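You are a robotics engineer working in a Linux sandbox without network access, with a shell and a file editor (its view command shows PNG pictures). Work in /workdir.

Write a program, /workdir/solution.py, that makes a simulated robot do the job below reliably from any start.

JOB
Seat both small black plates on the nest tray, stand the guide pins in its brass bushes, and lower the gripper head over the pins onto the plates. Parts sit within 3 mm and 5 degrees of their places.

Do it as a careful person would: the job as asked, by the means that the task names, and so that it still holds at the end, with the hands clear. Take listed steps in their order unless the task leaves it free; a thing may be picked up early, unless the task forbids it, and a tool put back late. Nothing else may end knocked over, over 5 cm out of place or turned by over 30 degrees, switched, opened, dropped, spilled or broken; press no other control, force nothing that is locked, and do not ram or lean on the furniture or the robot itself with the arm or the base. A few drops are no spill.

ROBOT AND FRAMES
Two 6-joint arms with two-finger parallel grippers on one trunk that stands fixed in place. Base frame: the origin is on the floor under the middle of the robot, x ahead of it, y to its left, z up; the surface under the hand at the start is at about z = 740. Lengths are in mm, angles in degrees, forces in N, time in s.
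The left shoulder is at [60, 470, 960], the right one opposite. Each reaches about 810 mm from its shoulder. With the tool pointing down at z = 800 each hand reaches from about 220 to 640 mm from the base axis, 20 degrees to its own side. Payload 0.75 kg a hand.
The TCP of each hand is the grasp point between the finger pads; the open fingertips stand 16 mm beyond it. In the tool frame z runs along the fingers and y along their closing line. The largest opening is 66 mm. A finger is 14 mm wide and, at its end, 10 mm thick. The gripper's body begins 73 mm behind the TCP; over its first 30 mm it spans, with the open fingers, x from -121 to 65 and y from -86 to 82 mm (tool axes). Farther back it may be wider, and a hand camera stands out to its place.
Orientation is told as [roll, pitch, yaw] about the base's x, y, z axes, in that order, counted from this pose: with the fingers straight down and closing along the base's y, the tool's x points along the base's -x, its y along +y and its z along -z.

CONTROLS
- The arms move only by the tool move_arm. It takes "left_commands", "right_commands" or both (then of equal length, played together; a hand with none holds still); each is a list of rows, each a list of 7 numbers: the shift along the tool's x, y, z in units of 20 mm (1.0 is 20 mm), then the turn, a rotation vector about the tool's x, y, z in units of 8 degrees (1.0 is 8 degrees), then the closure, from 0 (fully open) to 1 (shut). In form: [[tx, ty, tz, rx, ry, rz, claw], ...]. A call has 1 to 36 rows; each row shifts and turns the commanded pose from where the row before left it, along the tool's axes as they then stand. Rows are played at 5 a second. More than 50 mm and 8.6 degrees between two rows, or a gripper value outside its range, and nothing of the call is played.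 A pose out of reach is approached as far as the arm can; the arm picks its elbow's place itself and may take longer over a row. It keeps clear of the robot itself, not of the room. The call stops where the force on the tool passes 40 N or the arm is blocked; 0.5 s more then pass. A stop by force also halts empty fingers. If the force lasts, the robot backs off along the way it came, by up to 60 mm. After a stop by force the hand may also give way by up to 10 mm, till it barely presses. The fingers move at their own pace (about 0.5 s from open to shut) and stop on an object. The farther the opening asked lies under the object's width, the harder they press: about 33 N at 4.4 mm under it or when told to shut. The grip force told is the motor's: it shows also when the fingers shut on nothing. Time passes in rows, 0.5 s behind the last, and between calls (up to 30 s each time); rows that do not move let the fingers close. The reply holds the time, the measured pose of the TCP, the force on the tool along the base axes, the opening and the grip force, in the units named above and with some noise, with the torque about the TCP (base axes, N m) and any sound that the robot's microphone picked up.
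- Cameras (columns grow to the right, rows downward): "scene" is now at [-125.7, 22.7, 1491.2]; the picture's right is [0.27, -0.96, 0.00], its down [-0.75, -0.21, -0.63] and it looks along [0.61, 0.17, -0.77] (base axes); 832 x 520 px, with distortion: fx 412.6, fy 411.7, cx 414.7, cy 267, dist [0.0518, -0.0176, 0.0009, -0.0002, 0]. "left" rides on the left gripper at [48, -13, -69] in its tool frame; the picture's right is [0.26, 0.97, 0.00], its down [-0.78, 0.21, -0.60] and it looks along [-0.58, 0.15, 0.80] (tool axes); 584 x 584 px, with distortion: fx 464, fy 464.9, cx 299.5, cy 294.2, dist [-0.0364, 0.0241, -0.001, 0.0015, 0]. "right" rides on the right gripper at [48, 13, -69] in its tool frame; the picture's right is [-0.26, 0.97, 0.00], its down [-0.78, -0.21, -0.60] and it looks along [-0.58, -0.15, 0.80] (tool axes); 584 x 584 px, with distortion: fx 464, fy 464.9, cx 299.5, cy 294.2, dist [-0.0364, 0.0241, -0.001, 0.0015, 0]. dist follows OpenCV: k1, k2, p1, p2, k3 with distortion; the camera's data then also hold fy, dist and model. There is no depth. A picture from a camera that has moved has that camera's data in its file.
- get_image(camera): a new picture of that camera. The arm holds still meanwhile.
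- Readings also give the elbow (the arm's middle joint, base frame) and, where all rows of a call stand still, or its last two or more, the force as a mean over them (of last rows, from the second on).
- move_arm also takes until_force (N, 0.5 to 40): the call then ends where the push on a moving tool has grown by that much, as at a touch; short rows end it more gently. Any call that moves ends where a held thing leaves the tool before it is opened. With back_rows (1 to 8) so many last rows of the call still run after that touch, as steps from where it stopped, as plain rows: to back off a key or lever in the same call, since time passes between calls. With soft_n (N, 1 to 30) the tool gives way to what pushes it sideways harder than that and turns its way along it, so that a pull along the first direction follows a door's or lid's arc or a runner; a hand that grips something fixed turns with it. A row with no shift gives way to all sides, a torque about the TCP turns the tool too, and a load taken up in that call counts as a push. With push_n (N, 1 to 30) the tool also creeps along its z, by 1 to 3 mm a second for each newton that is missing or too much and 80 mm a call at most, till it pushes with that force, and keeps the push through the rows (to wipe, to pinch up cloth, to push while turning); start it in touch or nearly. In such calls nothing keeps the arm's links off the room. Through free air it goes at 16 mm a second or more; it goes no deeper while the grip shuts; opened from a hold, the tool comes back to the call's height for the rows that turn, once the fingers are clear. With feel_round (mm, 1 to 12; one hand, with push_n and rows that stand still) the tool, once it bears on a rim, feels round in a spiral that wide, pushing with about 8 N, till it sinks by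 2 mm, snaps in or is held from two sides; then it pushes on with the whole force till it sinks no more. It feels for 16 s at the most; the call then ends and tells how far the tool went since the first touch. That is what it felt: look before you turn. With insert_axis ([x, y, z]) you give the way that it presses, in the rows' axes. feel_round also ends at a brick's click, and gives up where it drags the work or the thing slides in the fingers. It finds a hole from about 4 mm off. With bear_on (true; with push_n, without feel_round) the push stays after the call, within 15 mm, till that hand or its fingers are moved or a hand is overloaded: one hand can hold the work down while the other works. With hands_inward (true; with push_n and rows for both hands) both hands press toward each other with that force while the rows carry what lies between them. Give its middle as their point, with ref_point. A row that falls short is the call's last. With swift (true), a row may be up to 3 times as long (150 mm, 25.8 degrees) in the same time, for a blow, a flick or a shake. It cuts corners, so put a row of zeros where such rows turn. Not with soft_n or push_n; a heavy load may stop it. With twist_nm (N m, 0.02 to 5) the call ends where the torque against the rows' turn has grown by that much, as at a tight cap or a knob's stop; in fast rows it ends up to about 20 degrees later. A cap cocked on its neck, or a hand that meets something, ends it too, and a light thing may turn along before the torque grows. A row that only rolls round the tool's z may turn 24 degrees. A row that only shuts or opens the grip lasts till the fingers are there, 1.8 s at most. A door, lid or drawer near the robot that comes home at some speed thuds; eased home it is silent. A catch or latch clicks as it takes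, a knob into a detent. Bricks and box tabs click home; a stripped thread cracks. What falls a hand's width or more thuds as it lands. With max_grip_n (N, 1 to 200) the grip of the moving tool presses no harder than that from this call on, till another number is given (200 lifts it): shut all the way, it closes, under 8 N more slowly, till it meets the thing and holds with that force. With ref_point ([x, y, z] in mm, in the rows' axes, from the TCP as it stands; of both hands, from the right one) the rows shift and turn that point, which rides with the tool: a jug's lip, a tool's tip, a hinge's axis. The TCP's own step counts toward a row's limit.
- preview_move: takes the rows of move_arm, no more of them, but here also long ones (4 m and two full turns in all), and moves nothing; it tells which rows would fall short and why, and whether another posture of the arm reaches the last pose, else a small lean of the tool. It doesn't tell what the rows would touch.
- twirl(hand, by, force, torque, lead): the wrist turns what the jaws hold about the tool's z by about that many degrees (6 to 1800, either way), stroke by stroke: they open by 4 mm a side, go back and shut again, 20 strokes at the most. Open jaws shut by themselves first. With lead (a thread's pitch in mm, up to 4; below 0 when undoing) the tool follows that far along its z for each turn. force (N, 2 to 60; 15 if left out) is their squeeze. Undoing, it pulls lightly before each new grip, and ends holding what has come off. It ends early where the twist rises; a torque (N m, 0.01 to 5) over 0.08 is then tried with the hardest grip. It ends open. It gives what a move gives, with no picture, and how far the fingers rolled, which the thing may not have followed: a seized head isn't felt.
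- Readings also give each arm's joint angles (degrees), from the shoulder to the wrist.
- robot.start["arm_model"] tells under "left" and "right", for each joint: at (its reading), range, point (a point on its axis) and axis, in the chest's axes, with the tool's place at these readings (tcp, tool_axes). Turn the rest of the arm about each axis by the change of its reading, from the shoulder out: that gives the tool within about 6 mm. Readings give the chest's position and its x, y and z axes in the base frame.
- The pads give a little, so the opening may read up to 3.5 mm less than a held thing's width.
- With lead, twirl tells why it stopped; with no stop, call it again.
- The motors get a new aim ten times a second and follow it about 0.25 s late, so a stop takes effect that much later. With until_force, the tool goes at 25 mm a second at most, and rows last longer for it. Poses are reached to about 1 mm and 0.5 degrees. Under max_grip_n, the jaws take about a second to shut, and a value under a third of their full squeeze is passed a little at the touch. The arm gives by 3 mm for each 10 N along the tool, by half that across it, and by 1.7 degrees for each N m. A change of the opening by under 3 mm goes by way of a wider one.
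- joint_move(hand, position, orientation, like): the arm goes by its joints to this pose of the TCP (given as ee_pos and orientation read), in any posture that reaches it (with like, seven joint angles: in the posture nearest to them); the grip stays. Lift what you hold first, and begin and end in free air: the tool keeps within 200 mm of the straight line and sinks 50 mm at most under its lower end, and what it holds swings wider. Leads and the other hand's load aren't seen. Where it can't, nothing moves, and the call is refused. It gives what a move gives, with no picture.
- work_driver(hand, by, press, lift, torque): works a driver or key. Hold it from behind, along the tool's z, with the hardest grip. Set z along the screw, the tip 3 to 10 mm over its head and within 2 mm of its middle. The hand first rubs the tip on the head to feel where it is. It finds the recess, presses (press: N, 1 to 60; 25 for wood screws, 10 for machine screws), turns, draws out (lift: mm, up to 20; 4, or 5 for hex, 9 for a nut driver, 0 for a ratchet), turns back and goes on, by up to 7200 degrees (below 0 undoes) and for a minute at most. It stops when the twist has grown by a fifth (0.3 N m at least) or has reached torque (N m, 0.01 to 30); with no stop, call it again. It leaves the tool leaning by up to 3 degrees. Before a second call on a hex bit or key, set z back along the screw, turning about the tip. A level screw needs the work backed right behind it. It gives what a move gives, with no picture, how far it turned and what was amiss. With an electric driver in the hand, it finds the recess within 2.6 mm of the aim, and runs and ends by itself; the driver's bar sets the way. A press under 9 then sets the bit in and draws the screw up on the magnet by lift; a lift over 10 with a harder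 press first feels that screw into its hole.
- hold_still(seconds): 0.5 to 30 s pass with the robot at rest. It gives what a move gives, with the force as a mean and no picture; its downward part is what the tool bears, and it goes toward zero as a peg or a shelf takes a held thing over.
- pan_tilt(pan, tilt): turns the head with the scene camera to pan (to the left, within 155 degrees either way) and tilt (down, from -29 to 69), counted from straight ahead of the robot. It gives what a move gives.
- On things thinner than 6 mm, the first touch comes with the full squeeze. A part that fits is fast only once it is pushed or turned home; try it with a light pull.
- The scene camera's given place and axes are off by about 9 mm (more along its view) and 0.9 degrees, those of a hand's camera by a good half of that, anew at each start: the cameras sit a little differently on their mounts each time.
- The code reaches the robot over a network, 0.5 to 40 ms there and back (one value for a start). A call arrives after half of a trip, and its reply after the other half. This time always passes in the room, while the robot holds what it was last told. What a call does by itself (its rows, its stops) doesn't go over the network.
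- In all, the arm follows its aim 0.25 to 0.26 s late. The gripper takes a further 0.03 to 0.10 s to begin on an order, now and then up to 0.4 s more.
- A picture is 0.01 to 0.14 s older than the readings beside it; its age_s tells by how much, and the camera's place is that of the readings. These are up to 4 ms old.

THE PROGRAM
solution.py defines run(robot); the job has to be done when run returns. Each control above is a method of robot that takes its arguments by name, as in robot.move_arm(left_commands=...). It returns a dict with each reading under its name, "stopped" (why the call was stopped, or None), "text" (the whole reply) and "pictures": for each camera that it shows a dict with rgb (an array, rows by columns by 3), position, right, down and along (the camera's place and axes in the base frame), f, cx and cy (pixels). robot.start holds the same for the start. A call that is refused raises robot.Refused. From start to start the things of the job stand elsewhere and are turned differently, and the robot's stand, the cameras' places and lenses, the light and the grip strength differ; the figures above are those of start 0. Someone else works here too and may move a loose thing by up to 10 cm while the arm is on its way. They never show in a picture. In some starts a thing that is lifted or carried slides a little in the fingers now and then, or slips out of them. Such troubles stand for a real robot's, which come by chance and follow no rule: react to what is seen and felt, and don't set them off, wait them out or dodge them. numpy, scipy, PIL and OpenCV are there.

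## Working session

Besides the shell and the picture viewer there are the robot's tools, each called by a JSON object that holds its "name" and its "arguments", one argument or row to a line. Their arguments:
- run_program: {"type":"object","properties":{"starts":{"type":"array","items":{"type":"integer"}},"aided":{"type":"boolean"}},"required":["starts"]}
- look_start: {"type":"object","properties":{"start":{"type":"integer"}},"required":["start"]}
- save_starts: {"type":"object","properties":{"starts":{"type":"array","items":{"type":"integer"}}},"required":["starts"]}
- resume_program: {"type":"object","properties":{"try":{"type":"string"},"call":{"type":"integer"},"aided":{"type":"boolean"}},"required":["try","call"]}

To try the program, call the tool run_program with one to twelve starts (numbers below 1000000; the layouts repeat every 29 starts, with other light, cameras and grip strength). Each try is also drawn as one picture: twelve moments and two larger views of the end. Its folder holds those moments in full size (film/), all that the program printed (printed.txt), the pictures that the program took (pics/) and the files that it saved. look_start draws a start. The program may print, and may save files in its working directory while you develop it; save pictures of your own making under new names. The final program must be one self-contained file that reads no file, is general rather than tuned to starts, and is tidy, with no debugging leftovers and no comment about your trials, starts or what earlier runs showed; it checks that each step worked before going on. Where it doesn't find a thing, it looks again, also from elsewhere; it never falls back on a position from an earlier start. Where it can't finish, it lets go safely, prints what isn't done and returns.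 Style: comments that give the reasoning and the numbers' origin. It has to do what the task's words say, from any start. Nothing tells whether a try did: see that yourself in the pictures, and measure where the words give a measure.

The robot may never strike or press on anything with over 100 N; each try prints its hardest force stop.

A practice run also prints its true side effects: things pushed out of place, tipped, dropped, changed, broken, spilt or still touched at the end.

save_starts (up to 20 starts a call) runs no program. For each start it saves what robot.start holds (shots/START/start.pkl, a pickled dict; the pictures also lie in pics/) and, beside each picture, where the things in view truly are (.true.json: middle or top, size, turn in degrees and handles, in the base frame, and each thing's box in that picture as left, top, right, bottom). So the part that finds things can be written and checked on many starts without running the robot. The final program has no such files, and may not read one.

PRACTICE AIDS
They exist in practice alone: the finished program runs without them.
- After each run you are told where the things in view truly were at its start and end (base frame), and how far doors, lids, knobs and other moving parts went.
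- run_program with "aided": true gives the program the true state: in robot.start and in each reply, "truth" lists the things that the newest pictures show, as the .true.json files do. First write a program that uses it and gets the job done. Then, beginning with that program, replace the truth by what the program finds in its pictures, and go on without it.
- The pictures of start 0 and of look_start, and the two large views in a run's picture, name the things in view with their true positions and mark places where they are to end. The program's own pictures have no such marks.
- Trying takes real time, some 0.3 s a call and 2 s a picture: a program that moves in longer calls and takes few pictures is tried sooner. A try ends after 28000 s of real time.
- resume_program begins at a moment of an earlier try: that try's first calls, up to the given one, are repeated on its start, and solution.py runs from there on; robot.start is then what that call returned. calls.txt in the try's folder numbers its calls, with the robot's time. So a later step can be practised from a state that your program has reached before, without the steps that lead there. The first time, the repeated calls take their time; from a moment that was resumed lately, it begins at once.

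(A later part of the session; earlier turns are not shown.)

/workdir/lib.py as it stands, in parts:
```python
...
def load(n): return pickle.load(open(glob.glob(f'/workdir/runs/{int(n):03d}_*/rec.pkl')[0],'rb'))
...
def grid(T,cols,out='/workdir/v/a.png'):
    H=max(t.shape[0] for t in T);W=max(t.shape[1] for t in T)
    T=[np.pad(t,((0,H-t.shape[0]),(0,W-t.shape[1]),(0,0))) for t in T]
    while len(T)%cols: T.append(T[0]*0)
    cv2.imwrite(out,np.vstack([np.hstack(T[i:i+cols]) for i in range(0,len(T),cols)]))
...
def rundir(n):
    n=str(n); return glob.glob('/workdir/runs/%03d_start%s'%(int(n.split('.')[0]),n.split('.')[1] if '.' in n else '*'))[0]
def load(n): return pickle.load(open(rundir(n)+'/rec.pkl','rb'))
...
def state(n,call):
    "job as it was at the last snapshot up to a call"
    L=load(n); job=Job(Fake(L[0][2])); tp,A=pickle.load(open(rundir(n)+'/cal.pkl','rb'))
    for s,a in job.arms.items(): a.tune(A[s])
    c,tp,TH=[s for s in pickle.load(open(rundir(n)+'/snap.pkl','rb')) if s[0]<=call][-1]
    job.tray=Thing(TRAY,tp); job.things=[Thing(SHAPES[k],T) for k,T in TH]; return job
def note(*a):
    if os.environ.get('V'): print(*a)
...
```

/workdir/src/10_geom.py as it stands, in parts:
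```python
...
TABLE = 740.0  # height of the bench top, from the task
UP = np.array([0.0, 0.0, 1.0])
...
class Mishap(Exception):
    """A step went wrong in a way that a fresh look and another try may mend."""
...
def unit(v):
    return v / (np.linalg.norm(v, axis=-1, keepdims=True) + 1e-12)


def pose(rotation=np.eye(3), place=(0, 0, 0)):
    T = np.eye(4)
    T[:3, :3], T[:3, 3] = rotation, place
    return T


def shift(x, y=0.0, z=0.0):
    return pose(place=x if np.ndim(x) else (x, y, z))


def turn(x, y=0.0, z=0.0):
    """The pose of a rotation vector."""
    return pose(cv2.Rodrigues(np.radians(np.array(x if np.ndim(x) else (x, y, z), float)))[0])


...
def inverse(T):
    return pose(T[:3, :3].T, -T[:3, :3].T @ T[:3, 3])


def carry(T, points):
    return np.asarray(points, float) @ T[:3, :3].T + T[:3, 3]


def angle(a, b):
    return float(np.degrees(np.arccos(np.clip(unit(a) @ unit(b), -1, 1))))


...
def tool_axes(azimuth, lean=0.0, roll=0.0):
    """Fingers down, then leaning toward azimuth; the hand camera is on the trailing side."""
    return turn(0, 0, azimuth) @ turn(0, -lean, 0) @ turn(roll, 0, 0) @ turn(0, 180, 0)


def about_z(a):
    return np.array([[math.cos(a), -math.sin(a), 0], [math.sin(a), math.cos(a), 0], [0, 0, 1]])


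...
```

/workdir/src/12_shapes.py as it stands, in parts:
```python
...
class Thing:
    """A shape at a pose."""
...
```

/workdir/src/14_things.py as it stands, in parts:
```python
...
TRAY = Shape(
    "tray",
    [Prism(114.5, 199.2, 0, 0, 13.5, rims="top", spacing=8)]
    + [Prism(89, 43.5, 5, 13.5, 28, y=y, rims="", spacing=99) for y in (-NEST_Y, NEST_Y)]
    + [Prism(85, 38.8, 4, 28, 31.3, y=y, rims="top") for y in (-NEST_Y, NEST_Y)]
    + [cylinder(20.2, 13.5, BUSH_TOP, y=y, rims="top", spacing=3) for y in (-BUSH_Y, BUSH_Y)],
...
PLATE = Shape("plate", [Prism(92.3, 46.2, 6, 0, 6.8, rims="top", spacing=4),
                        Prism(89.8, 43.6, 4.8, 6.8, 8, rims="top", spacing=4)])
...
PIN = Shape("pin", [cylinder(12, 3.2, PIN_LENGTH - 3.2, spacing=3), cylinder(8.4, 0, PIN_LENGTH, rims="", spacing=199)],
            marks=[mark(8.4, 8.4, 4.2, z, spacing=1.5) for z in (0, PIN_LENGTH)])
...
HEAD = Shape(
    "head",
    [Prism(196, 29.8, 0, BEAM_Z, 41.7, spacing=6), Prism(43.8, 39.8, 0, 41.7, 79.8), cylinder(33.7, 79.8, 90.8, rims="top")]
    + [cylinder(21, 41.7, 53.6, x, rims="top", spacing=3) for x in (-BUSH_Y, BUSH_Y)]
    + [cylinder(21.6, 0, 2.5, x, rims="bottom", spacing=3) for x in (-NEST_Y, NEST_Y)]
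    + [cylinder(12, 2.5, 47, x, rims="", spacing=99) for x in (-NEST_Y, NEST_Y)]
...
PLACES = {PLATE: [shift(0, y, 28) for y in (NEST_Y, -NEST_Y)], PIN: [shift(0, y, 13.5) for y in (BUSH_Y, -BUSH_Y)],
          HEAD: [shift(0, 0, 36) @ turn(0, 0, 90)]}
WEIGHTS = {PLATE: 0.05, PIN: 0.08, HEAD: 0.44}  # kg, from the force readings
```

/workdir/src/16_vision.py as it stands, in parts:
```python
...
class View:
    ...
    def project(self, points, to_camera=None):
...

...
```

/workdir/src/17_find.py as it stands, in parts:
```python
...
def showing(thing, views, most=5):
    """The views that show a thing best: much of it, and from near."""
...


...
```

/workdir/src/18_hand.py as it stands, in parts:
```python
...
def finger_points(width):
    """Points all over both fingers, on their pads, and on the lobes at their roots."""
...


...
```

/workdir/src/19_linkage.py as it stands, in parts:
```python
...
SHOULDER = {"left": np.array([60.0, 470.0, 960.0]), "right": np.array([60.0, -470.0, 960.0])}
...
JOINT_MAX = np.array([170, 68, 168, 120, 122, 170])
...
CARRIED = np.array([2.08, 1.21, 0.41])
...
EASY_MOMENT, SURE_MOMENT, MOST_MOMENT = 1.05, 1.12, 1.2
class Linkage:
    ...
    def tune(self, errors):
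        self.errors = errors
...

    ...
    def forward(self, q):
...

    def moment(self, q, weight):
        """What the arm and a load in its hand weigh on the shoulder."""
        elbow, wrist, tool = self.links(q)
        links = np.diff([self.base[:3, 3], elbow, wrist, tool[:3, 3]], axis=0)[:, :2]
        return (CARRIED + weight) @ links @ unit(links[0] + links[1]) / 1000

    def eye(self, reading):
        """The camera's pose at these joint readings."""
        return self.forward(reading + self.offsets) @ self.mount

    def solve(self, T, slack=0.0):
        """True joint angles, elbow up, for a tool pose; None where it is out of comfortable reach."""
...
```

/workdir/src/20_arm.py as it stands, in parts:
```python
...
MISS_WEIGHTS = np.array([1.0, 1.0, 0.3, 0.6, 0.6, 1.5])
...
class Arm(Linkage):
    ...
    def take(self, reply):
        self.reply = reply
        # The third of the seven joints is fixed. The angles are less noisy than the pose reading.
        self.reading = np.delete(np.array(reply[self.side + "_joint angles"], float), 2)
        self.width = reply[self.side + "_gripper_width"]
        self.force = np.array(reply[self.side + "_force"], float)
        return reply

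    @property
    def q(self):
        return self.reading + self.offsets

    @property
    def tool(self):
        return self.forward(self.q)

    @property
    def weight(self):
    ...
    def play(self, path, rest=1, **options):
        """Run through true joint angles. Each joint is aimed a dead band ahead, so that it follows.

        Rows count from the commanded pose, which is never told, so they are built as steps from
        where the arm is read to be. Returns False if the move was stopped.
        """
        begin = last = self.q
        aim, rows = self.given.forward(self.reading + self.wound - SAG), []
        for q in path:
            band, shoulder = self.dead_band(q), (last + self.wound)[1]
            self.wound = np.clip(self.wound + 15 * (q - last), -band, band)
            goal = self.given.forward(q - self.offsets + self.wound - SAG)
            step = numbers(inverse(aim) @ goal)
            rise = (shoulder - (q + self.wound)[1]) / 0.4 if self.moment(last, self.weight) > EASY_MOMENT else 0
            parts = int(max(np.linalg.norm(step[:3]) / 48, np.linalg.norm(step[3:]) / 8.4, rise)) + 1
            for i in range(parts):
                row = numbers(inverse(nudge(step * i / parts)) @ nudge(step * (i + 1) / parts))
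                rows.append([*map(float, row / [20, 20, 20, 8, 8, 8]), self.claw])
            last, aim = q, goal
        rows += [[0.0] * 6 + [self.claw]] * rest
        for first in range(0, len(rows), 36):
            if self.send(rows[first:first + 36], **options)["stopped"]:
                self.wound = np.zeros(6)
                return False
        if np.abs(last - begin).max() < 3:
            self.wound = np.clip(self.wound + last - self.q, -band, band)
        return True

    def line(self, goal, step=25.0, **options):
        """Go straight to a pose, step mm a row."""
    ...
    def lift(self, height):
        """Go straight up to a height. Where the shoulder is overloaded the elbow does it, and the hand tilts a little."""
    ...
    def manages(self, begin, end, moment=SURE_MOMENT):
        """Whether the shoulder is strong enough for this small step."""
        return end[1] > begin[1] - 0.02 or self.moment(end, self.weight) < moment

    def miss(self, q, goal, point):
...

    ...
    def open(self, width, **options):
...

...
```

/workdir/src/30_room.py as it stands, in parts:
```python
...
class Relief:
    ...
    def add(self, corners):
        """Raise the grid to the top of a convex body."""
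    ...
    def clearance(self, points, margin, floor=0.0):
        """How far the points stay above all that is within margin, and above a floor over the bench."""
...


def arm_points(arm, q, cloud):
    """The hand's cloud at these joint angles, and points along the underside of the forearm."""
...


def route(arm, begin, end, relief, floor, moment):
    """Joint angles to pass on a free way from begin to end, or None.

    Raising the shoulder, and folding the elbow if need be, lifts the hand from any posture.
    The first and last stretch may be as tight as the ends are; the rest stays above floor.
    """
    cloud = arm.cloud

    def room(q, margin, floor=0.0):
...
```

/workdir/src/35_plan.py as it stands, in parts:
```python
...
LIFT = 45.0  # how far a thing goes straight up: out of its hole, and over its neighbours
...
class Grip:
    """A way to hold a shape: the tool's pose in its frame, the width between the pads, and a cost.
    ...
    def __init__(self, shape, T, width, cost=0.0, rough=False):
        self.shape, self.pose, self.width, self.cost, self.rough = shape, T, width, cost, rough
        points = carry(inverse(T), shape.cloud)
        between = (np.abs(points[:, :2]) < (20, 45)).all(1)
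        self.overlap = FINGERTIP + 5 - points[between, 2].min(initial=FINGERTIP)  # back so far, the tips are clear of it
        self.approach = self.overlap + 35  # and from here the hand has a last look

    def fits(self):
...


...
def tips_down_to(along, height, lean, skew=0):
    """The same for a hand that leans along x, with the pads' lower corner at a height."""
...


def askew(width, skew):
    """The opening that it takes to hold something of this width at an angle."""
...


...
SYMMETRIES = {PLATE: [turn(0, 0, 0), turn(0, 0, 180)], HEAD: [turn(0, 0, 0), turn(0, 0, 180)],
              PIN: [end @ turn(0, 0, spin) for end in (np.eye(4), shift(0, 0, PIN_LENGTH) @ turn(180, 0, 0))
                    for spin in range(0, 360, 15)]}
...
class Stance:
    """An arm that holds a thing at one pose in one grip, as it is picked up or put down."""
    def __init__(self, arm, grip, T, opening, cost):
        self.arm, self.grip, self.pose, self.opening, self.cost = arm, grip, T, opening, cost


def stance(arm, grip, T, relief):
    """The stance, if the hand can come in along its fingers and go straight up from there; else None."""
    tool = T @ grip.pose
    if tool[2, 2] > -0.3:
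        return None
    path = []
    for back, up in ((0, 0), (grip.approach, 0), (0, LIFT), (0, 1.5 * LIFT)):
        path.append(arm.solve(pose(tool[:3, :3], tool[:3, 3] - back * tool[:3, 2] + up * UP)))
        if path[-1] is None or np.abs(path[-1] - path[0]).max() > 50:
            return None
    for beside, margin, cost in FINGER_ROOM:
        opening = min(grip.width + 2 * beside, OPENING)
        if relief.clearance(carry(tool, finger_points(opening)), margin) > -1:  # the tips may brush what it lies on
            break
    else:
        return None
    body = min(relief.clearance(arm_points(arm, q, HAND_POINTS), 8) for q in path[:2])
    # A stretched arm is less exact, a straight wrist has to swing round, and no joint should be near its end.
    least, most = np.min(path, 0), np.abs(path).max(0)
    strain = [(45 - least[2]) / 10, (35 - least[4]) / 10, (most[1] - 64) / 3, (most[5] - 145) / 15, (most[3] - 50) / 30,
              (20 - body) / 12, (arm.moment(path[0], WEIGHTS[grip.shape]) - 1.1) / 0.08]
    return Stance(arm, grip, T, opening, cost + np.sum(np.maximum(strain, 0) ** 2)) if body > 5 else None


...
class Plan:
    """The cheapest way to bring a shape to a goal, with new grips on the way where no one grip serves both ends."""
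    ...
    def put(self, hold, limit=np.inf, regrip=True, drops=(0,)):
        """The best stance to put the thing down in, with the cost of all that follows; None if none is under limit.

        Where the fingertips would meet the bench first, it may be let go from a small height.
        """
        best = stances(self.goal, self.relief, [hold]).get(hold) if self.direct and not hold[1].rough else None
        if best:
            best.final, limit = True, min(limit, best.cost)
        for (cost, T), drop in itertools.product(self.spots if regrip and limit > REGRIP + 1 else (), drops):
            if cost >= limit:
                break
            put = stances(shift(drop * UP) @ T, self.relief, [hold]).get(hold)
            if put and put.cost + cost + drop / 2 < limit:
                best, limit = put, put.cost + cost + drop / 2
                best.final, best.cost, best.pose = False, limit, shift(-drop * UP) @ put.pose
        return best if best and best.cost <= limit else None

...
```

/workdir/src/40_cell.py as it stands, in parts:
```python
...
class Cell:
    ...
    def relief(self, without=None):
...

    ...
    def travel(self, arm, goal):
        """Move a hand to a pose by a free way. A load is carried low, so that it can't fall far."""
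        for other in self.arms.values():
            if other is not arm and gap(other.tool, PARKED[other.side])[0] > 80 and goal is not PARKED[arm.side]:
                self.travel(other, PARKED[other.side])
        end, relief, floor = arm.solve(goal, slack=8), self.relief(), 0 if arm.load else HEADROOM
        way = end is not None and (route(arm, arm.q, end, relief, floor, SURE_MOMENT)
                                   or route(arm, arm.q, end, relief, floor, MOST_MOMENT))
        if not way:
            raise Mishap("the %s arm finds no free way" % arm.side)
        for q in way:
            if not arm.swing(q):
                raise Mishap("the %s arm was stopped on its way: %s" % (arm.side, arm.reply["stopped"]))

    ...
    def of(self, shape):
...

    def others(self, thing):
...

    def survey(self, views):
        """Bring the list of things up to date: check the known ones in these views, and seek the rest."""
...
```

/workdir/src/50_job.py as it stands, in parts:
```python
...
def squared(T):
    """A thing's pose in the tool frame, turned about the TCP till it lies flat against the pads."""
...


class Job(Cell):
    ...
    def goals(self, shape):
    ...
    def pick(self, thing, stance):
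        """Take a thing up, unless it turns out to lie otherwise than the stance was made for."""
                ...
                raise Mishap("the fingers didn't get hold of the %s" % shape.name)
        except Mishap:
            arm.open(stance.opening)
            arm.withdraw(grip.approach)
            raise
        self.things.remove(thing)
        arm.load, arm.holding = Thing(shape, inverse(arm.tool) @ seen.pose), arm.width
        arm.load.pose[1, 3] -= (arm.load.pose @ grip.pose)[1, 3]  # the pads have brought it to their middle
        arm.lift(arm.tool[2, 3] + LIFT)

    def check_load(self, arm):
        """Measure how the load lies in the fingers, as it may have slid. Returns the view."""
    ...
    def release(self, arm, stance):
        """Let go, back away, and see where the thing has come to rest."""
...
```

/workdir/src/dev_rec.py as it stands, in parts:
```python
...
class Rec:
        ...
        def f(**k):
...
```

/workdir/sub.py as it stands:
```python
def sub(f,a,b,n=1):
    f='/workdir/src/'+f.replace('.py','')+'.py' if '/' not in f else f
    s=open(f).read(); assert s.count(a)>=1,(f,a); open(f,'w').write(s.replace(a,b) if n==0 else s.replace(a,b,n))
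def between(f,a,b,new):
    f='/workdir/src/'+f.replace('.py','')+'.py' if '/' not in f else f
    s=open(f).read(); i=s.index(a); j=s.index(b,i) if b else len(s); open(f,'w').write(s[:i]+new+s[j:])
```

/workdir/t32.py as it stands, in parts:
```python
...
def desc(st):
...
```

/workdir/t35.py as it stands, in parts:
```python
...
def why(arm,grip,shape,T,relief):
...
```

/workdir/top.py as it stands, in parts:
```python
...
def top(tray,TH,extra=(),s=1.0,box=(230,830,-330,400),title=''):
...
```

View /workdir/v/a.png

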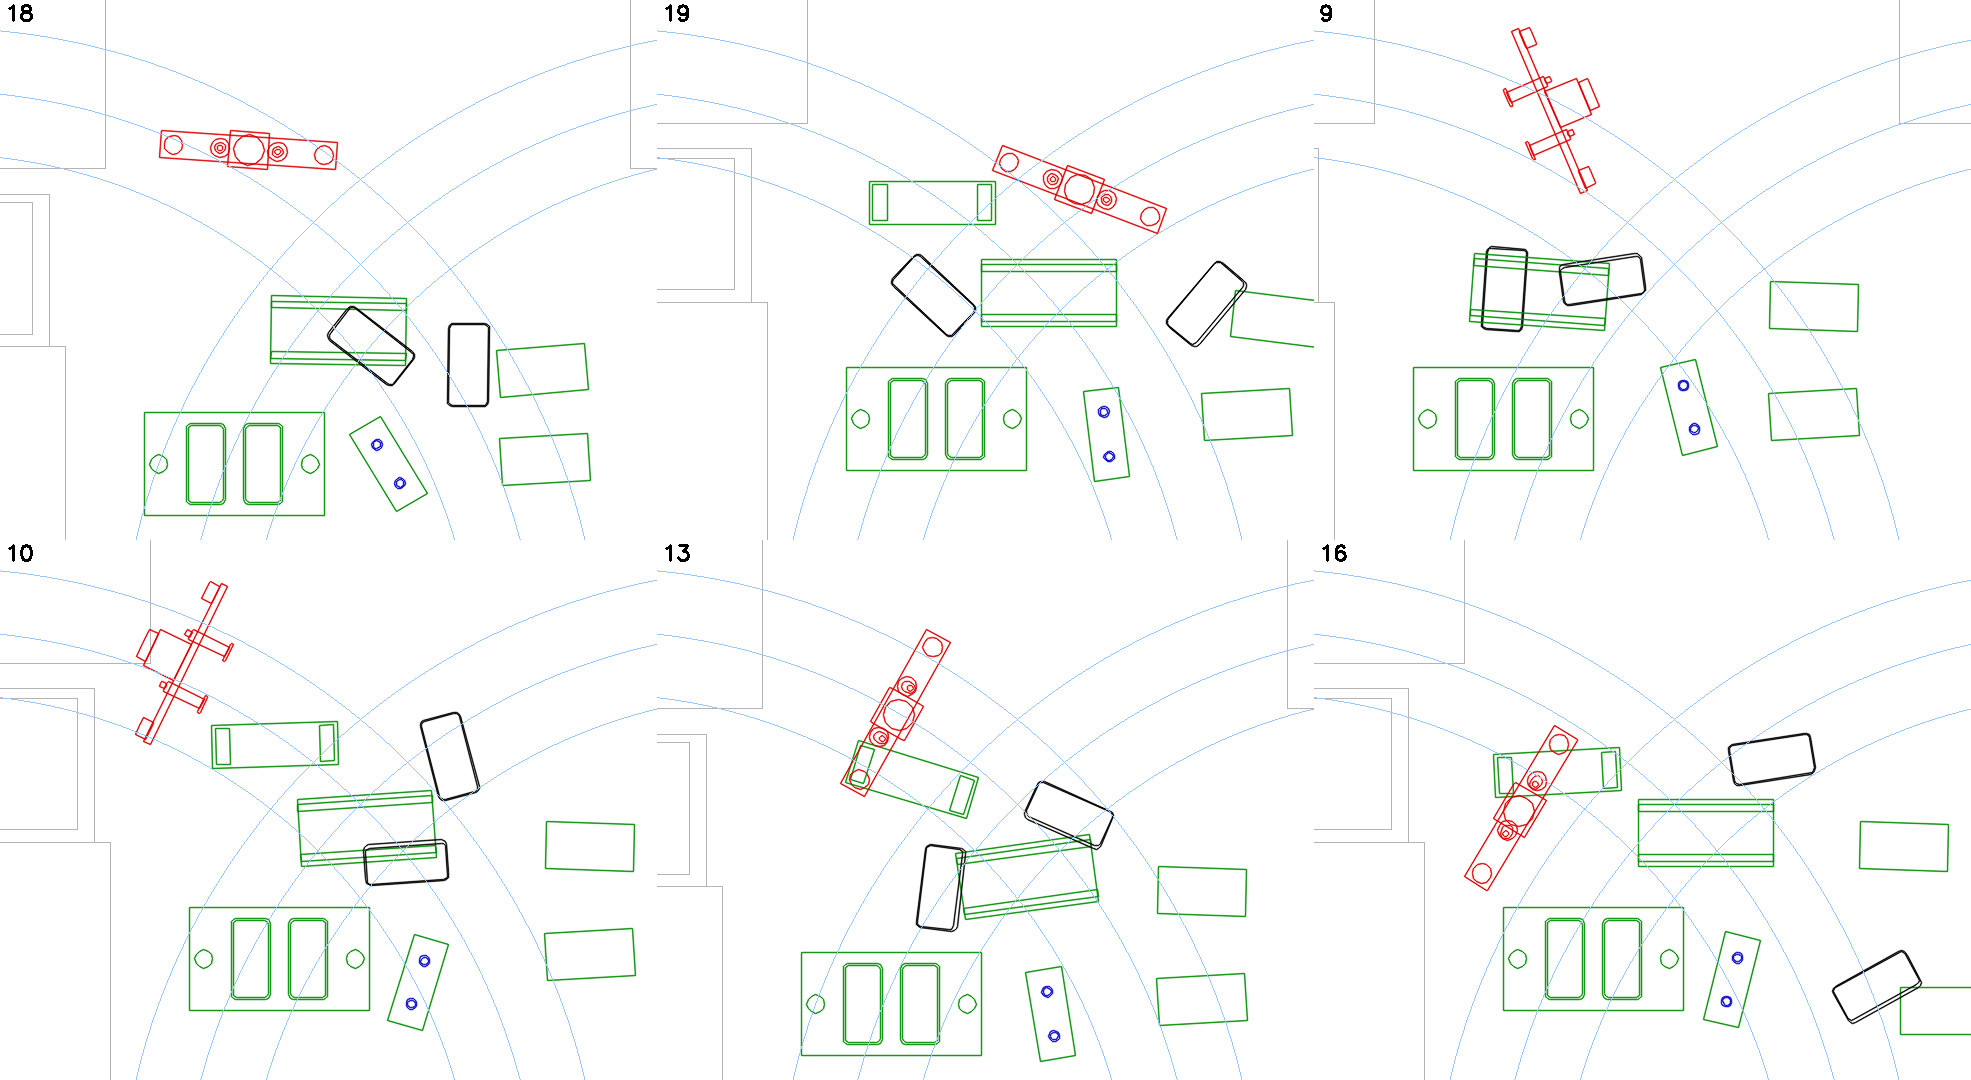

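```bash
cd /workdir && cp -r src /tmp/src_before_haul && cat > /tmp/e.py <<'EOF'
from sub import *
between('19_linkage','    def moment(self, q, weight):','    def eye(','''    def moment(self, q, load):
        """What the arm and its load (a thing in the tool frame, or None) weigh on the shoulder."""
        elbow, wrist, tool = self.links(q)
        links = np.diff([self.base[:3, 3], elbow, wrist, tool[:3, 3]], axis=0)
        lever = CARRIED @ links + (WEIGHTS[load.shape] * (carry(tool, load.middle) - self.base[:3, 3]) if load else 0)
        return lever[:2] @ unit((links[0] + links[1])[:2]) / 1000

''')
between('20_arm','''    @property
    def weight(self):''','''    @property
    def cloud''','')
sub('20_arm','self.moment(last, self.weight)','self.moment(last, self.load)')
sub('20_arm','self.moment(end, self.weight)','self.moment(end, self.load)')
sub('35_plan','(arm.moment(path[0], WEIGHTS[grip.shape]) - 1.1)','(arm.moment(path[0], grip.load) - 1.1)')
sub('35_plan','''        points = carry(inverse(T), shape.cloud)
''','''        self.load = Thing(shape, inverse(T))
        points = self.load.cloud
''')
between('30_room','def route(arm',None,'''def levelled(thing):
    """A thing's pose, turned about its middle onto its nearest side and set on the bench."""
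    axis = max([*thing.pose[:3, :3].T, *-thing.pose[:3, :3].T], key=lambda axis: axis[2])
    T = shift(thing.middle) @ turn(unit(np.cross(axis, UP)) * angle(axis, UP)) @ shift(-thing.middle) @ thing.pose
    return shift(0, 0, TABLE - carry(T, thing.shape.corners)[:, 2].min()) @ T


class Ways:
    """Free ways for an arm, with what it holds, from where it is."""

    def __init__(self, arm, relief, moment=SURE_MOMENT):
        self.arm, self.relief, self.moment, self.cloud = arm, relief, moment, arm.cloud

    def room(self, q, margin, floor=0.0):
        return self.relief.clearance(arm_points(self.arm, q, self.cloud), margin, floor)

    def free(self, a, b, margin, least, floor=0.0):
        path = np.linspace(a, b, int(np.abs(b - a) @ (1, 1, 1, 0.4, 0.4, 0.25)) + 2)
        return (all(self.arm.manages(*step, self.moment) for step in zip(path, path[1:]))
                and all(self.room(q, margin, floor) >= least for q in path))

    def raised(self, q, floor, outward):
        """Postures over q that are well clear. Raising the shoulder, and folding the elbow if need be, lifts any hand."""
        least = min(self.room(q, 6) - 2, 6)
        options = [q + (0, -lift, fold * lift, 0, -fold * lift / 2, 0) for lift in (0, 3, 6, 10, 15, 22, 30, 40)
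                   for fold in ((0, 1) if lift else (0,))]
        return [o for o in options if o[2] < JOINT_MAX[2] and self.room(o, 16, floor) >= 16
                and self.free(*(q, o)[::1 if outward else -1], 6, least)]

    def unburdened(self):
        """Ways to where the shoulder can rise: up by the elbow, then the hand tucked in by the wrist and the elbow."""
        arm, least = self.arm, min(self.room(self.arm.q, 6) - 2, 6)
        ways = itertools.product(range(0, 36, 5), range(0, 80, 8), range(0, 25, 6))
        for up, tuck, fold in sorted(ways, key=lambda way: np.dot(way, (2, 1, 2))):
            high = arm.q + (0, 0, -up, 0, up, 0)
            tucked = high + (0, 0, fold, 0, tuck, 0)
            if (high[2] > 16 and tucked[4] < JOINT_MAX[4] + 6 and arm.moment(tucked, arm.load) < self.moment - 0.01
                    and self.free(arm.q, high, 6, least) and self.free(high, tucked, 6, least)
                    and (not tuck or self.room(tucked, 16) > 25)):
                yield [high, tucked]

    def route(self, end, floor):
        """Joint angles to pass on the way to end, or None.

        The first and last stretch may be as tight as the ends are; the rest stays above floor.
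        """
        landings = self.raised(end, floor, False)
        for first in itertools.islice(self.unburdened(), 6):
            ways = itertools.product(self.raised(first[-1], floor, True), landings)
            for a, b in sorted(ways, key=lambda way: np.abs(way[0] - first[-1]).sum() + np.abs(way[1] - end).sum()):
                if self.free(a, b, 16, 16, floor):
                    way = [self.arm.q, *first, a, b, end]
                    return [q for before, q in zip(way, way[1:]) if (q != before).any()] or [end]
        return None

    def skims(self, T):
        """Whether the load can lie on the bench at this tool pose, clear of other things and in reach."""
        points = carry(T, self.cloud)
        points[:, 2] = np.maximum(points[:, 2] - 8, TABLE)
        return self.relief.clearance(points, 10) > -0.5 and self.arm.solve(T, slack=4) is not None

    def haul(self):
        """The best way to draw the load in along the bench, or None if none eases the shoulder.

        It is the joint angles to swing aside to, and the tool's poses from there down and inward.
        """
        arm, least, best = self.arm, np.inf, None
        for swing in range(-24, 25, 3):
            aside = arm.q + (swing, 0, 0, 0, 0, 0)
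            begin = levelled(Thing(arm.load.shape, arm.forward(aside) @ arm.load.pose)) @ inverse(arm.load.pose)
            if not self.skims(begin) or swing and not self.free(arm.q, aside, 8, 6):
                continue
            for bearing in range(-60, 61, 15):
                inward = about_z(np.radians(bearing)) @ unit((SHOULDER[arm.side] - begin[:3, 3]) * (1, 1, 0))
                for distance in range(10, 200, 10):
                    end = shift(inward * distance) @ begin
                    if not self.skims(end):
                        break
                    moments = [arm.moment(arm.solve(T, slack=4), arm.load) for T in (begin, end)]
                    cost = max(moments[1], EASY_MOMENT - 0.03) + distance / 4000 + abs(swing) / 1000
                    if moments[1] < moments[0] - 0.04 and cost < least:
                        least, best = cost, (aside, begin, end)
        return best
''')
sub('40_cell','''        way = end is not None and (route(arm, arm.q, end, relief, floor, SURE_MOMENT)
                                   or route(arm, arm.q, end, relief, floor, MOST_MOMENT))
''','''        way = end is not None and (Ways(arm, relief).route(end, floor) or Ways(arm, relief, MOST_MOMENT).route(end, floor))
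''')
sub('50_job','''        arm.lift(arm.tool[2, 3] + LIFT)

''','''        if not self.haul(arm, stance):
            arm.lift(arm.tool[2, 3] + LIFT)
            self.haul(arm, stance)

    def haul(self, arm, stance):
        """If the load is too far out for the shoulder to raise, draw it in along the bench and let go. Returns whether it did."""
        note('moment', '%.3f' % arm.moment(arm.q, arm.load))  # DEV
        if arm.moment(arm.q, arm.load) < SURE_MOMENT + 0.03:
            return False
        self.check_load(arm)
        way = Ways(arm, self.relief()).haul()
        if way:
            aside, begin, end = way
            note('HAUL', aside[0] - arm.q[0], begin[:3, 3] - arm.tool[:3, 3], end[:3, 3] - begin[:3, 3], '%.3f' % arm.moment(arm.solve(end, slack=8), arm.load))  # DEV
            if not (arm.swing(aside, step=20) and arm.line(begin, step=5) and arm.line(end, step=5)):
                raise Mishap("the %s caught on something" % arm.load.shape.name)
            note('hauled', arm.miss(arm.q, end, (0, 0, 0)) / MISS_WEIGHTS, arm.force)  # DEV
            self.check_load(arm)
            self.release(arm, Stance(arm, stance.grip, levelled(Thing(arm.load.shape, arm.tool @ arm.load.pose)), stance.opening, 0))
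        return bool(way)

''')
sub('35_plan','''        self.arm, self.grip, self.pose, self.opening, self.cost = arm, grip, T, opening, cost
''','''        self.arm, self.grip, self.pose, self.opening, self.cost = arm, grip, T, opening, cost
        self.final = False  # whether the pose is the thing's place in the job
''')
sub('35_plan','''                best.final, best.cost, best.pose = False, limit, shift(-drop * UP) @ put.pose''','''                best.cost, best.pose = limit, shift(-drop * UP) @ put.pose''')
EOF
PYTHONPATH=. python /tmp/e.py && grep -n "weight" src/*.py | head; cat > t54.py <<'EOF'
# haul planning offline: t54.py run call
from top import *
import time
def show(job,title):
    h=job.of(HEAD)[0]; P=Plan(HEAD,job.goals(HEAD)[0],job.arms.values(),job.others(h),job.tray); t0=time.time()
    c,st=P.pick(h.pose)
    if not st: print(title,'no pick'); return top(job.tray,job.things,s=.9,title=title)
    arm=st.arm; T=st.pose@st.grip.pose; arm.reading=arm.solve(T)-arm.offsets; arm.load=Thing(HEAD,squared(inverse(st.grip.pose))); arm.width=st.grip.width; job.things.remove(h)
    print(title,'cost %.1f'%c,desc(st),'w',st.grip.width,'m %.3f'%arm.moment(arm.q,arm.load),'t',round(time.time()-t0)); E=[]; TH=[h]
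    for lifted in (0,1):
        if lifted:
            arm.play=lambda path,**k:setattr(arm,'reading',path[-1]-arm.offsets) or True
            z=arm.tool[2,3]; arm.lift(z+LIFT); print('   lifted %.0f m %.3f'%(arm.tool[2,3]-z,arm.moment(arm.q,arm.load)))
        t0=time.time(); w=Ways(arm,job.relief()).haul()
        if w:
            a,b,e=w; print('   haul',a[0]-arm.q[0],e[:3,3]-b[:3,3],'m %.3f'%arm.moment(arm.solve(e,8),arm.load),round(time.time()-t0,1)); TH.append(Thing(HEAD,e@arm.load.pose))
            P=Plan(HEAD,job.goals(HEAD)[0],job.arms.values(),job.others(h),job.tray); c,st=P.pick(TH[-1].pose); print('   then %.1f'%c,st and (desc(st),'%.3f'%st.arm.moment(st.arm.solve(st.pose@st.grip.pose),st.grip.load)))
            break
        else: print('   none',round(time.time()-t0,1))
    return top(job.tray,job.things+TH,s=.9,title=title)
if __name__=='__main__':
    I=[]
    for n in sys.argv[1:]:
        if n=='w9':
            job=state('27.18',100); tp,TH,A=pickle.load(open('/tmp/w9.pkl','rb')); job.tray=Thing(TRAY,tp); job.things=[Thing(SHAPES[k],T) for k,T in TH if k not in('plate','pin')]
            for s,a in job.arms.items(): a.tune(A[s])
            job.things+=[Thing(S,tp@g) for S in(PLATE,PIN) for g in PLACES[S]]
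        else:
            c=[int(l.split(']')[0][1:]) for l in open(rundir(n)+'/log.txt') if 'PLAN head' in l][0]; job=state(n,c)
        I.append(show(job,n))
    grid(I,3)
EOF
python t54.py 27.18 27.19 28.10 26.13 24.8 w9
```

```text
src/16_vision.py:111:    weight = 1 - 0.15 / total[merit.argmax()]
src/16_vision.py:112:    return x, np.linalg.inv(J.T @ (J * weight[:, None]) + prior)
src/20_arm.py:5:# How far the arm's weight drags the shoulder and elbow below their aim.
{'plate': 377, 'pin': 29, 'head': 175}
27.18 cost 9.2 l g2.3 lean45 c7.0 w 44 m 1.311 t 0
   haul 0.0 [-49.67  49.32   0.  ] m 1.170 0.2
   then 3.5 ('l g1.6 lean29 c1.9', '1.211')
27.19 cost 12.4 r g3.1 lean43 c8.0 w 40 m 1.317 t 0
   haul 0.0 [ -78.21 -173.16    0.  ] m 1.016 0.2
   then 4.0 ('r g1.8 lean34 c0.0', '1.031')
28.10 cost 41.0 l g25.2 lean14 c3.7 w 20.0 m 1.254 t 5
   none 0.1
   lifted 45 m 1.268
   none 0.1
26.13 cost 12.4 l g1.8 lean28 c4.2 w 40 m 1.264 t 6
   none 0.1
   lifted 45 m 1.274
   haul -6.0 [-85.36  69.38   0.  ] m 1.018 0.2
   then 0.2 ('l g0.2 lean12 c0.0', '1.100')
24.8 cost 7.0 l g1.6 lean29 c5.4 w 44 m 1.285 t 0
   none 0.1
   lifted 45 m 1.294
   none 0.2
w9 no pick
```

View /workdir/v/a.png

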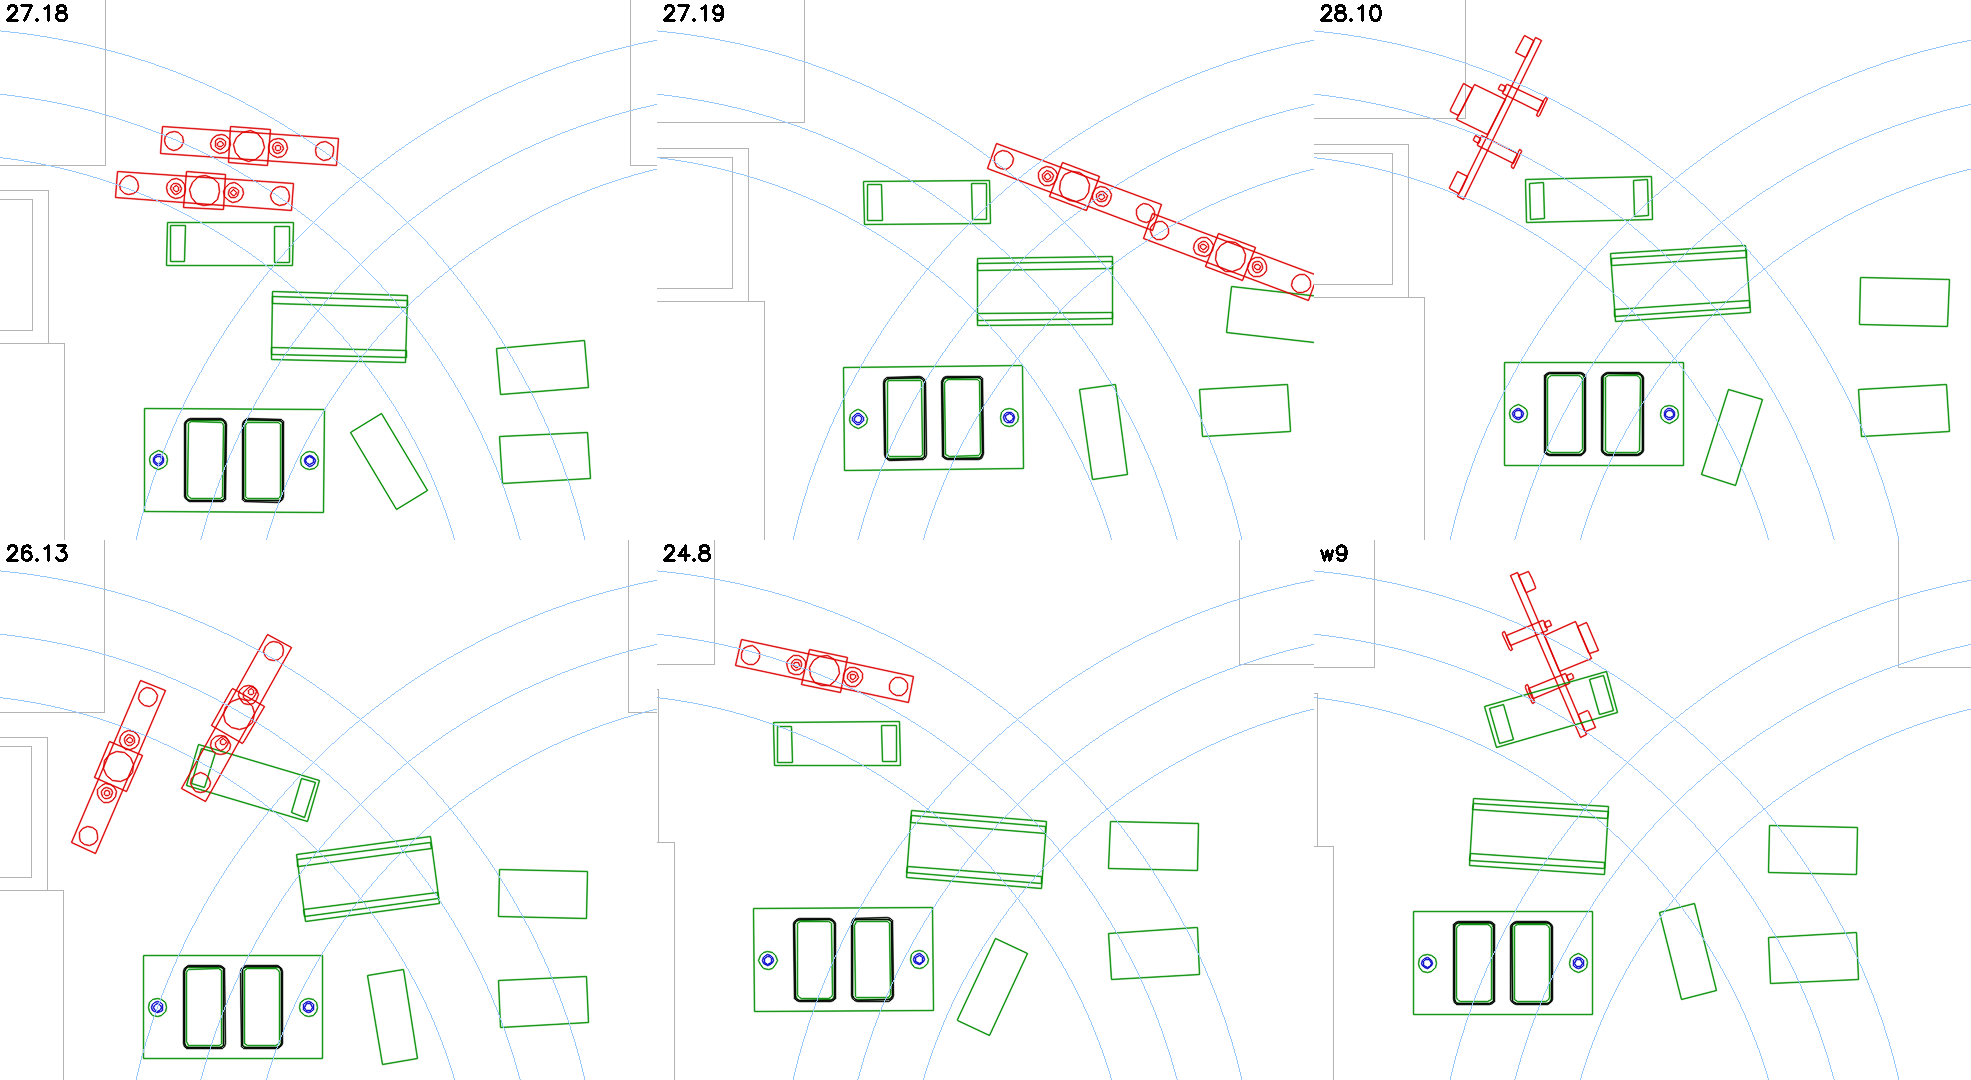

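```bash
cd /workdir && cat > t55.py <<'EOF'
from t35 import *
job=state('27.18',100); tp,TH,A=pickle.load(open('/tmp/w9.pkl','rb')); job.tray=Thing(TRAY,tp); job.things=[Thing(SHAPES[k],T) for k,T in TH if k not in('plate','pin')]
for s,a in job.arms.items(): a.tune(A[s])
h=job.of(HEAD)[0]; R=job.relief(h); print(h.middle,h.pose[:3,0],h.pose[:3,2])
for along in(44,48,52,56,60):
 for height in(-10,-6,-2):
    for lean in (30,38,45,50):
        out=[]
        for skew in(0,8,16,24,32,40):
            w=set(); 
            for side,sg,sk in itertools.product((turn(90,0,0),turn(-90,0,0)),(1,),(1,-1)):
                mk=lambda skew:Grip(HEAD,shift(0,0,37.8)@side@tips_down_to(-along*sg,height,lean*sg,skew*sk),askew(8,skew),0,True)
                g=mk(skew); g0=mk(0); closed=HEAD.distance(carry(g0.pose,finger_points(12)))>1
                for m in SYMMETRIES[HEAD]:
                    st=stance(job.arms['left'],g,h.pose@m,R)
                    if st: w.add('%s%s%.0f'%('' if g.fits() else '!','' if closed else '#',st.cost))
            out.append('/'.join(w) or '-')
        if any(o[0].isdigit() for o in out): print(along,height,lean,out)
EOF
python t55.py
```

```text
{'plate': 377, 'pin': 29, 'head': 175}
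[705.91 132.67 759.99] [ 0.92  0.39 -0.  ] [ 0.39 -0.92  0.01]
```

```bash
cd /workdir && cat > t55.py <<'EOF'
from t35 import *
job=state('27.18',100); tp,TH,A=pickle.load(open('/tmp/w9.pkl','rb')); job.tray=Thing(TRAY,tp); job.things=[Thing(SHAPES[k],T) for k,T in TH if k not in('plate','pin')]
for s,a in job.arms.items(): a.tune(A[s])
h=job.of(HEAD)[0]; R=job.relief(h); print(h.middle,h.pose[:3,0],h.pose[:3,2])
for along in(48,56,64,72,80):
 for height in(-10,-2,4):
    for lean in (20,30,38,45):
        out=[]
        for skew in(8,16,24,32,40,48):
            w=set(); 
            for side,sg,sk in itertools.product((turn(90,0,0),turn(-90,0,0)),(1,),(1,-1)):
                mk=lambda skew:Grip(HEAD,shift(0,0,37.8 if along<70 else 43.8)@side@tips_down_to(-along*sg,height,lean*sg,skew*sk),askew(8 if along<70 else 20,skew),0,True)
                g=mk(skew); g0=mk(0); closed=HEAD.distance(carry(g0.pose,finger_points(12 if along<70 else 24)))>1
                for m in SYMMETRIES[HEAD]:
                    y=why(job.arms['left'],g,HEAD,h.pose@m,R)
                    if y not in('flat','reach0'): w.add('%s%s%s'%('' if g.fits() else '!','' if closed else '#',y[:6]))
            out.append('/'.join(w) or '-')
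        if any('ok' in o for o in out): print(along,height,lean,out)
EOF
python t55.py | cut -c1-150; ls runs/013_start9/pics | head -40
```

```text
{'plate': 377, 'pin': 29, 'head': 175}
[705.91 132.67 759.99] [ 0.92  0.39 -0.  ] [ 0.39 -0.92  0.01]
48 -10 30 ['-', '-', '-', '-', '!#ok23', '!#ok28']
48 -10 38 ['-', '-', '!#ok15', '!#ok18', '!#ok23', '!#finger']
48 -10 45 ['-', '-', '!#ok15', '!#ok18', '!#finger', '-']
48 -2 30 ['-', '-', '-', '-', '!ok23', '!ok28']
48 -2 38 ['-', '-', '!ok15', '!ok18', '!ok23', '!ok28']
48 -2 45 ['-', '!ok12', '!ok15', '!ok18', '!finger', '-']
48 4 30 ['-', '-', '-', '-', '!ok23', '!ok28']
48 4 38 ['-', '-', '!ok15', '!ok18', '!ok23', '!ok28']
48 4 45 ['-', '!ok12', '!ok15', '!ok18', '!ok23', '-']
56 -10 30 ['-', '-', '-', '!ok18', '!ok23', '!ok28']
56 -10 38 ['-', '-', '!#ok15', '!#ok18', '!#ok23', '!#finger']
56 -10 45 ['-', '!#ok12', '!#ok15', '!#ok18', '!#ok23', '-']
56 -2 30 ['-', '-', '-', '!ok18', '!ok23', '!ok28']
56 -2 38 ['-', '-', '!ok15', '!ok18', '!ok23', '!ok28']
56 -2 45 ['-', '!ok12', '!ok15', '!ok18', '!ok23', '-']
56 4 30 ['-', '-', '-', '!ok18', '!ok23', '!ok28']
56 4 38 ['-', '-', '!ok15', '!ok18', '!ok23', '!ok28']
56 4 45 ['-', '!ok12', '!ok15', '!ok18', '!ok23', '-']
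64 -10 30 ['-', '-', '-', '!#ok18', '!#ok23', '!#ok28']
64 -10 38 ['-', '-', '!#ok15', '!#ok18', '!#ok23', '!#finger']
64 -10 45 ['-', '!#ok12', '!#ok15', '!#ok18', '!#ok23', '-']
64 -2 30 ['-', '-', '-', '!#ok18', '!#ok23', '!#ok28']
64 -2 38 ['-', '!#ok12', '!#ok15', '!#ok18', '!#ok23', '!#ok28']
64 -2 45 ['-', '!#ok12', '!#ok15', '!#ok18', '!#ok23', '-']
64 4 30 ['-', '-', '!ok15', '!ok18', '!ok23', '!ok28']
64 4 38 ['-', '!ok12', '!ok15', '!ok18', '!ok23', '!ok28']
64 4 45 ['-', '!ok12', '!ok15', '!ok18', '!ok23', '-']
80 -10 30 ['-', '-', '-', 'finger', 'ok38', 'ok46']
80 -10 38 ['-', '!finger', '!finger', 'finger', 'finger', 'ok46']
80 -2 30 ['-', '-', 'finger', 'finger', 'ok38', 'ok46']
80 -2 38 ['-', 'finger', '!finger', 'finger', 'finger', 'ok46']
80 4 30 ['-', '-', 'finger', 'finger', 'ok38', 'ok46']
80 4 38 ['-', 'finger', 'finger', 'finger', 'finger', 'ok46']
000_left.json
000_left.png
000_right.json
000_right.png
000_scene.json
000_scene.png
005_scene.json
005_scene.png
008_left.json
008_left.png
011_left.json
011_left.png
013_left.json
013_left.png
016_left.json
016_left.png
018_left.json
018_left.png
021_left.json
021_left.png
024_left.json
024_left.png
027_left.json
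027_left.png
032_left.json
032_left.png
036_left.json
036_left.png
040_left.json
040_left.png
045_right.json
045_right.png
048_right.json
048_right.png
050_right.json
050_right.png
053_right.json
053_right.png
056_right.json
056_right.png
```

```bash
cd /workdir && cat > t56.py <<'EOF'
from t35 import *
job,V,tr=survey('13.9'); tp,TH,A=pickle.load(open('/tmp/w9.pkl','rb')); h=[Thing(HEAD,T) for k,T in TH if k=='head'][0]
I=[]
for v in showing(h,V,4):
    u=v.project(h.corners); a=np.maximum(u.min(0)-25,0).astype(int); b=(u.max(0)+25).astype(int)
    c=v.rgb[a[1]:b[1],a[0]:b[0],::-1]; s=600/max(c.shape[:2]); I.append(cv2.resize(c,None,fx=s,fy=s,interpolation=cv2.INTER_CUBIC))
grid(I,2)
EOF
python t56.py
```

```text
{'plate': 377, 'pin': 29, 'head': 175}
```

View /workdir/v/a.png

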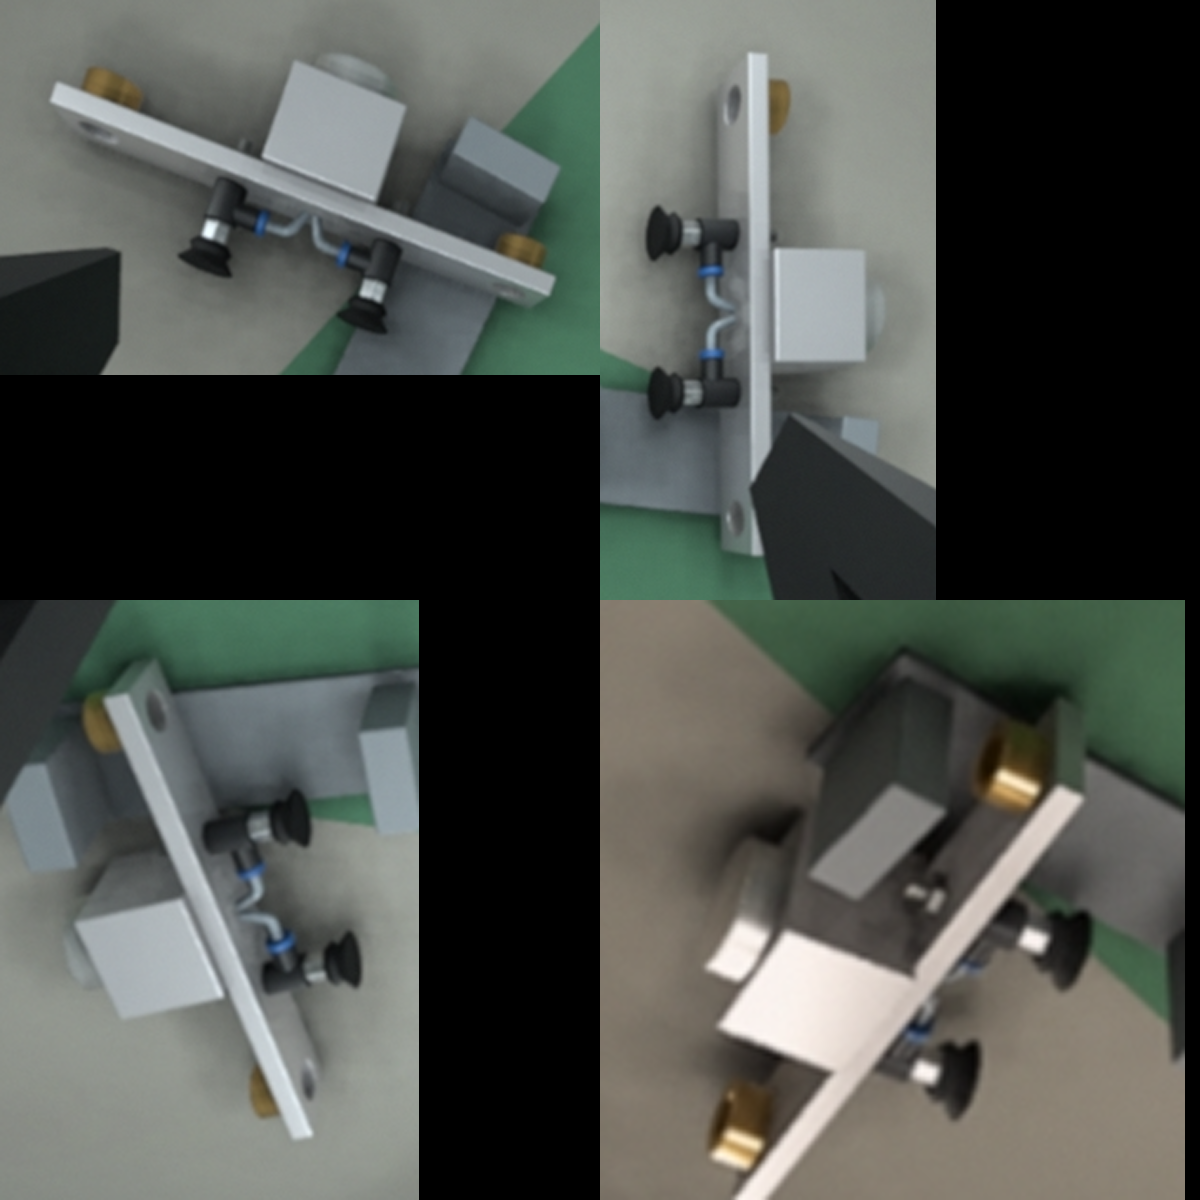

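```bash
cd /workdir && cat > t55.py <<'EOF'
from t35 import *
job=state('27.18',100); tp,TH,A=pickle.load(open('/tmp/w9.pkl','rb')); job.tray=Thing(TRAY,tp); job.things=[Thing(SHAPES[k],T) for k,T in TH if k not in('plate','pin')]
for s,a in job.arms.items(): a.tune(A[s])
h=job.of(HEAD)[0]; R=job.relief(h); print(h.middle,h.pose[:3,0],h.pose[:3,2])
for along in(58,62,66,70):
 for height in(7,10,14,18):
    for lean in (30,38,45,-30,-38):
        out=[]
        for skew in(8,16,24,32,40):
            w=set(); 
            for side,sk in itertools.product((turn(90,0,0),turn(-90,0,0)),(1,-1)):
                mk=lambda skew:Grip(HEAD,shift(0,0,37.8)@side@shift(-along*np.sign(lean),0,height)@tool_axes(skew*sk,lean),8/np.cos(np.radians(skew))+30*np.tan(np.radians(skew)),0,True)
                g=mk(skew); g0=mk(0); closed=HEAD.distance(carry(g0.pose,finger_points(12)))>1
                for m in SYMMETRIES[HEAD]:
                    y=why(job.arms['left'],g,HEAD,h.pose@m,R)
                    st=stance(job.arms['left'],g,h.pose@m,R)
                    if y not in('flat','reach0'): w.add('%s%s%s'%('' if g.fits() else '!','' if closed else '#','%.0f(%.0f)'%(st.cost,st.opening-g.width) if st else y[:6]))
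            out.append('/'.join(w) or '-')
        if any(o[0].isdigit() for o in out): print(along,height,lean,out)
EOF
python t55.py | cut -c1-150
```

```text
{'plate': 377, 'pin': 29, 'head': 175}
[705.91 132.67 759.99] [ 0.92  0.39 -0.  ] [ 0.39 -0.92  0.01]
58 14 -38 ['-', '-', '10(9)', '!11(7)', '!finger']
58 18 38 ['-', '-', '10(9)', '9(9)', '!finger']
58 18 45 ['-', '10(9)', '8(9)', '!8(9)', '!finger']
58 18 -38 ['-', '-', '10(9)', '11(7)', '!finger']
62 14 -38 ['-', '-', '12(7)', '!11(7)', '!finger']
62 18 38 ['-', '-', '9(9)', '!11(7)', '!finger']
62 18 45 ['-', '9(9)', '!8(9)', '!10(7)', '!finger']
62 18 -38 ['-', '-', '9(9)', '11(7)', '!finger']
66 18 -38 ['-', '-', '9(9)', '!finger', '!finger']
```

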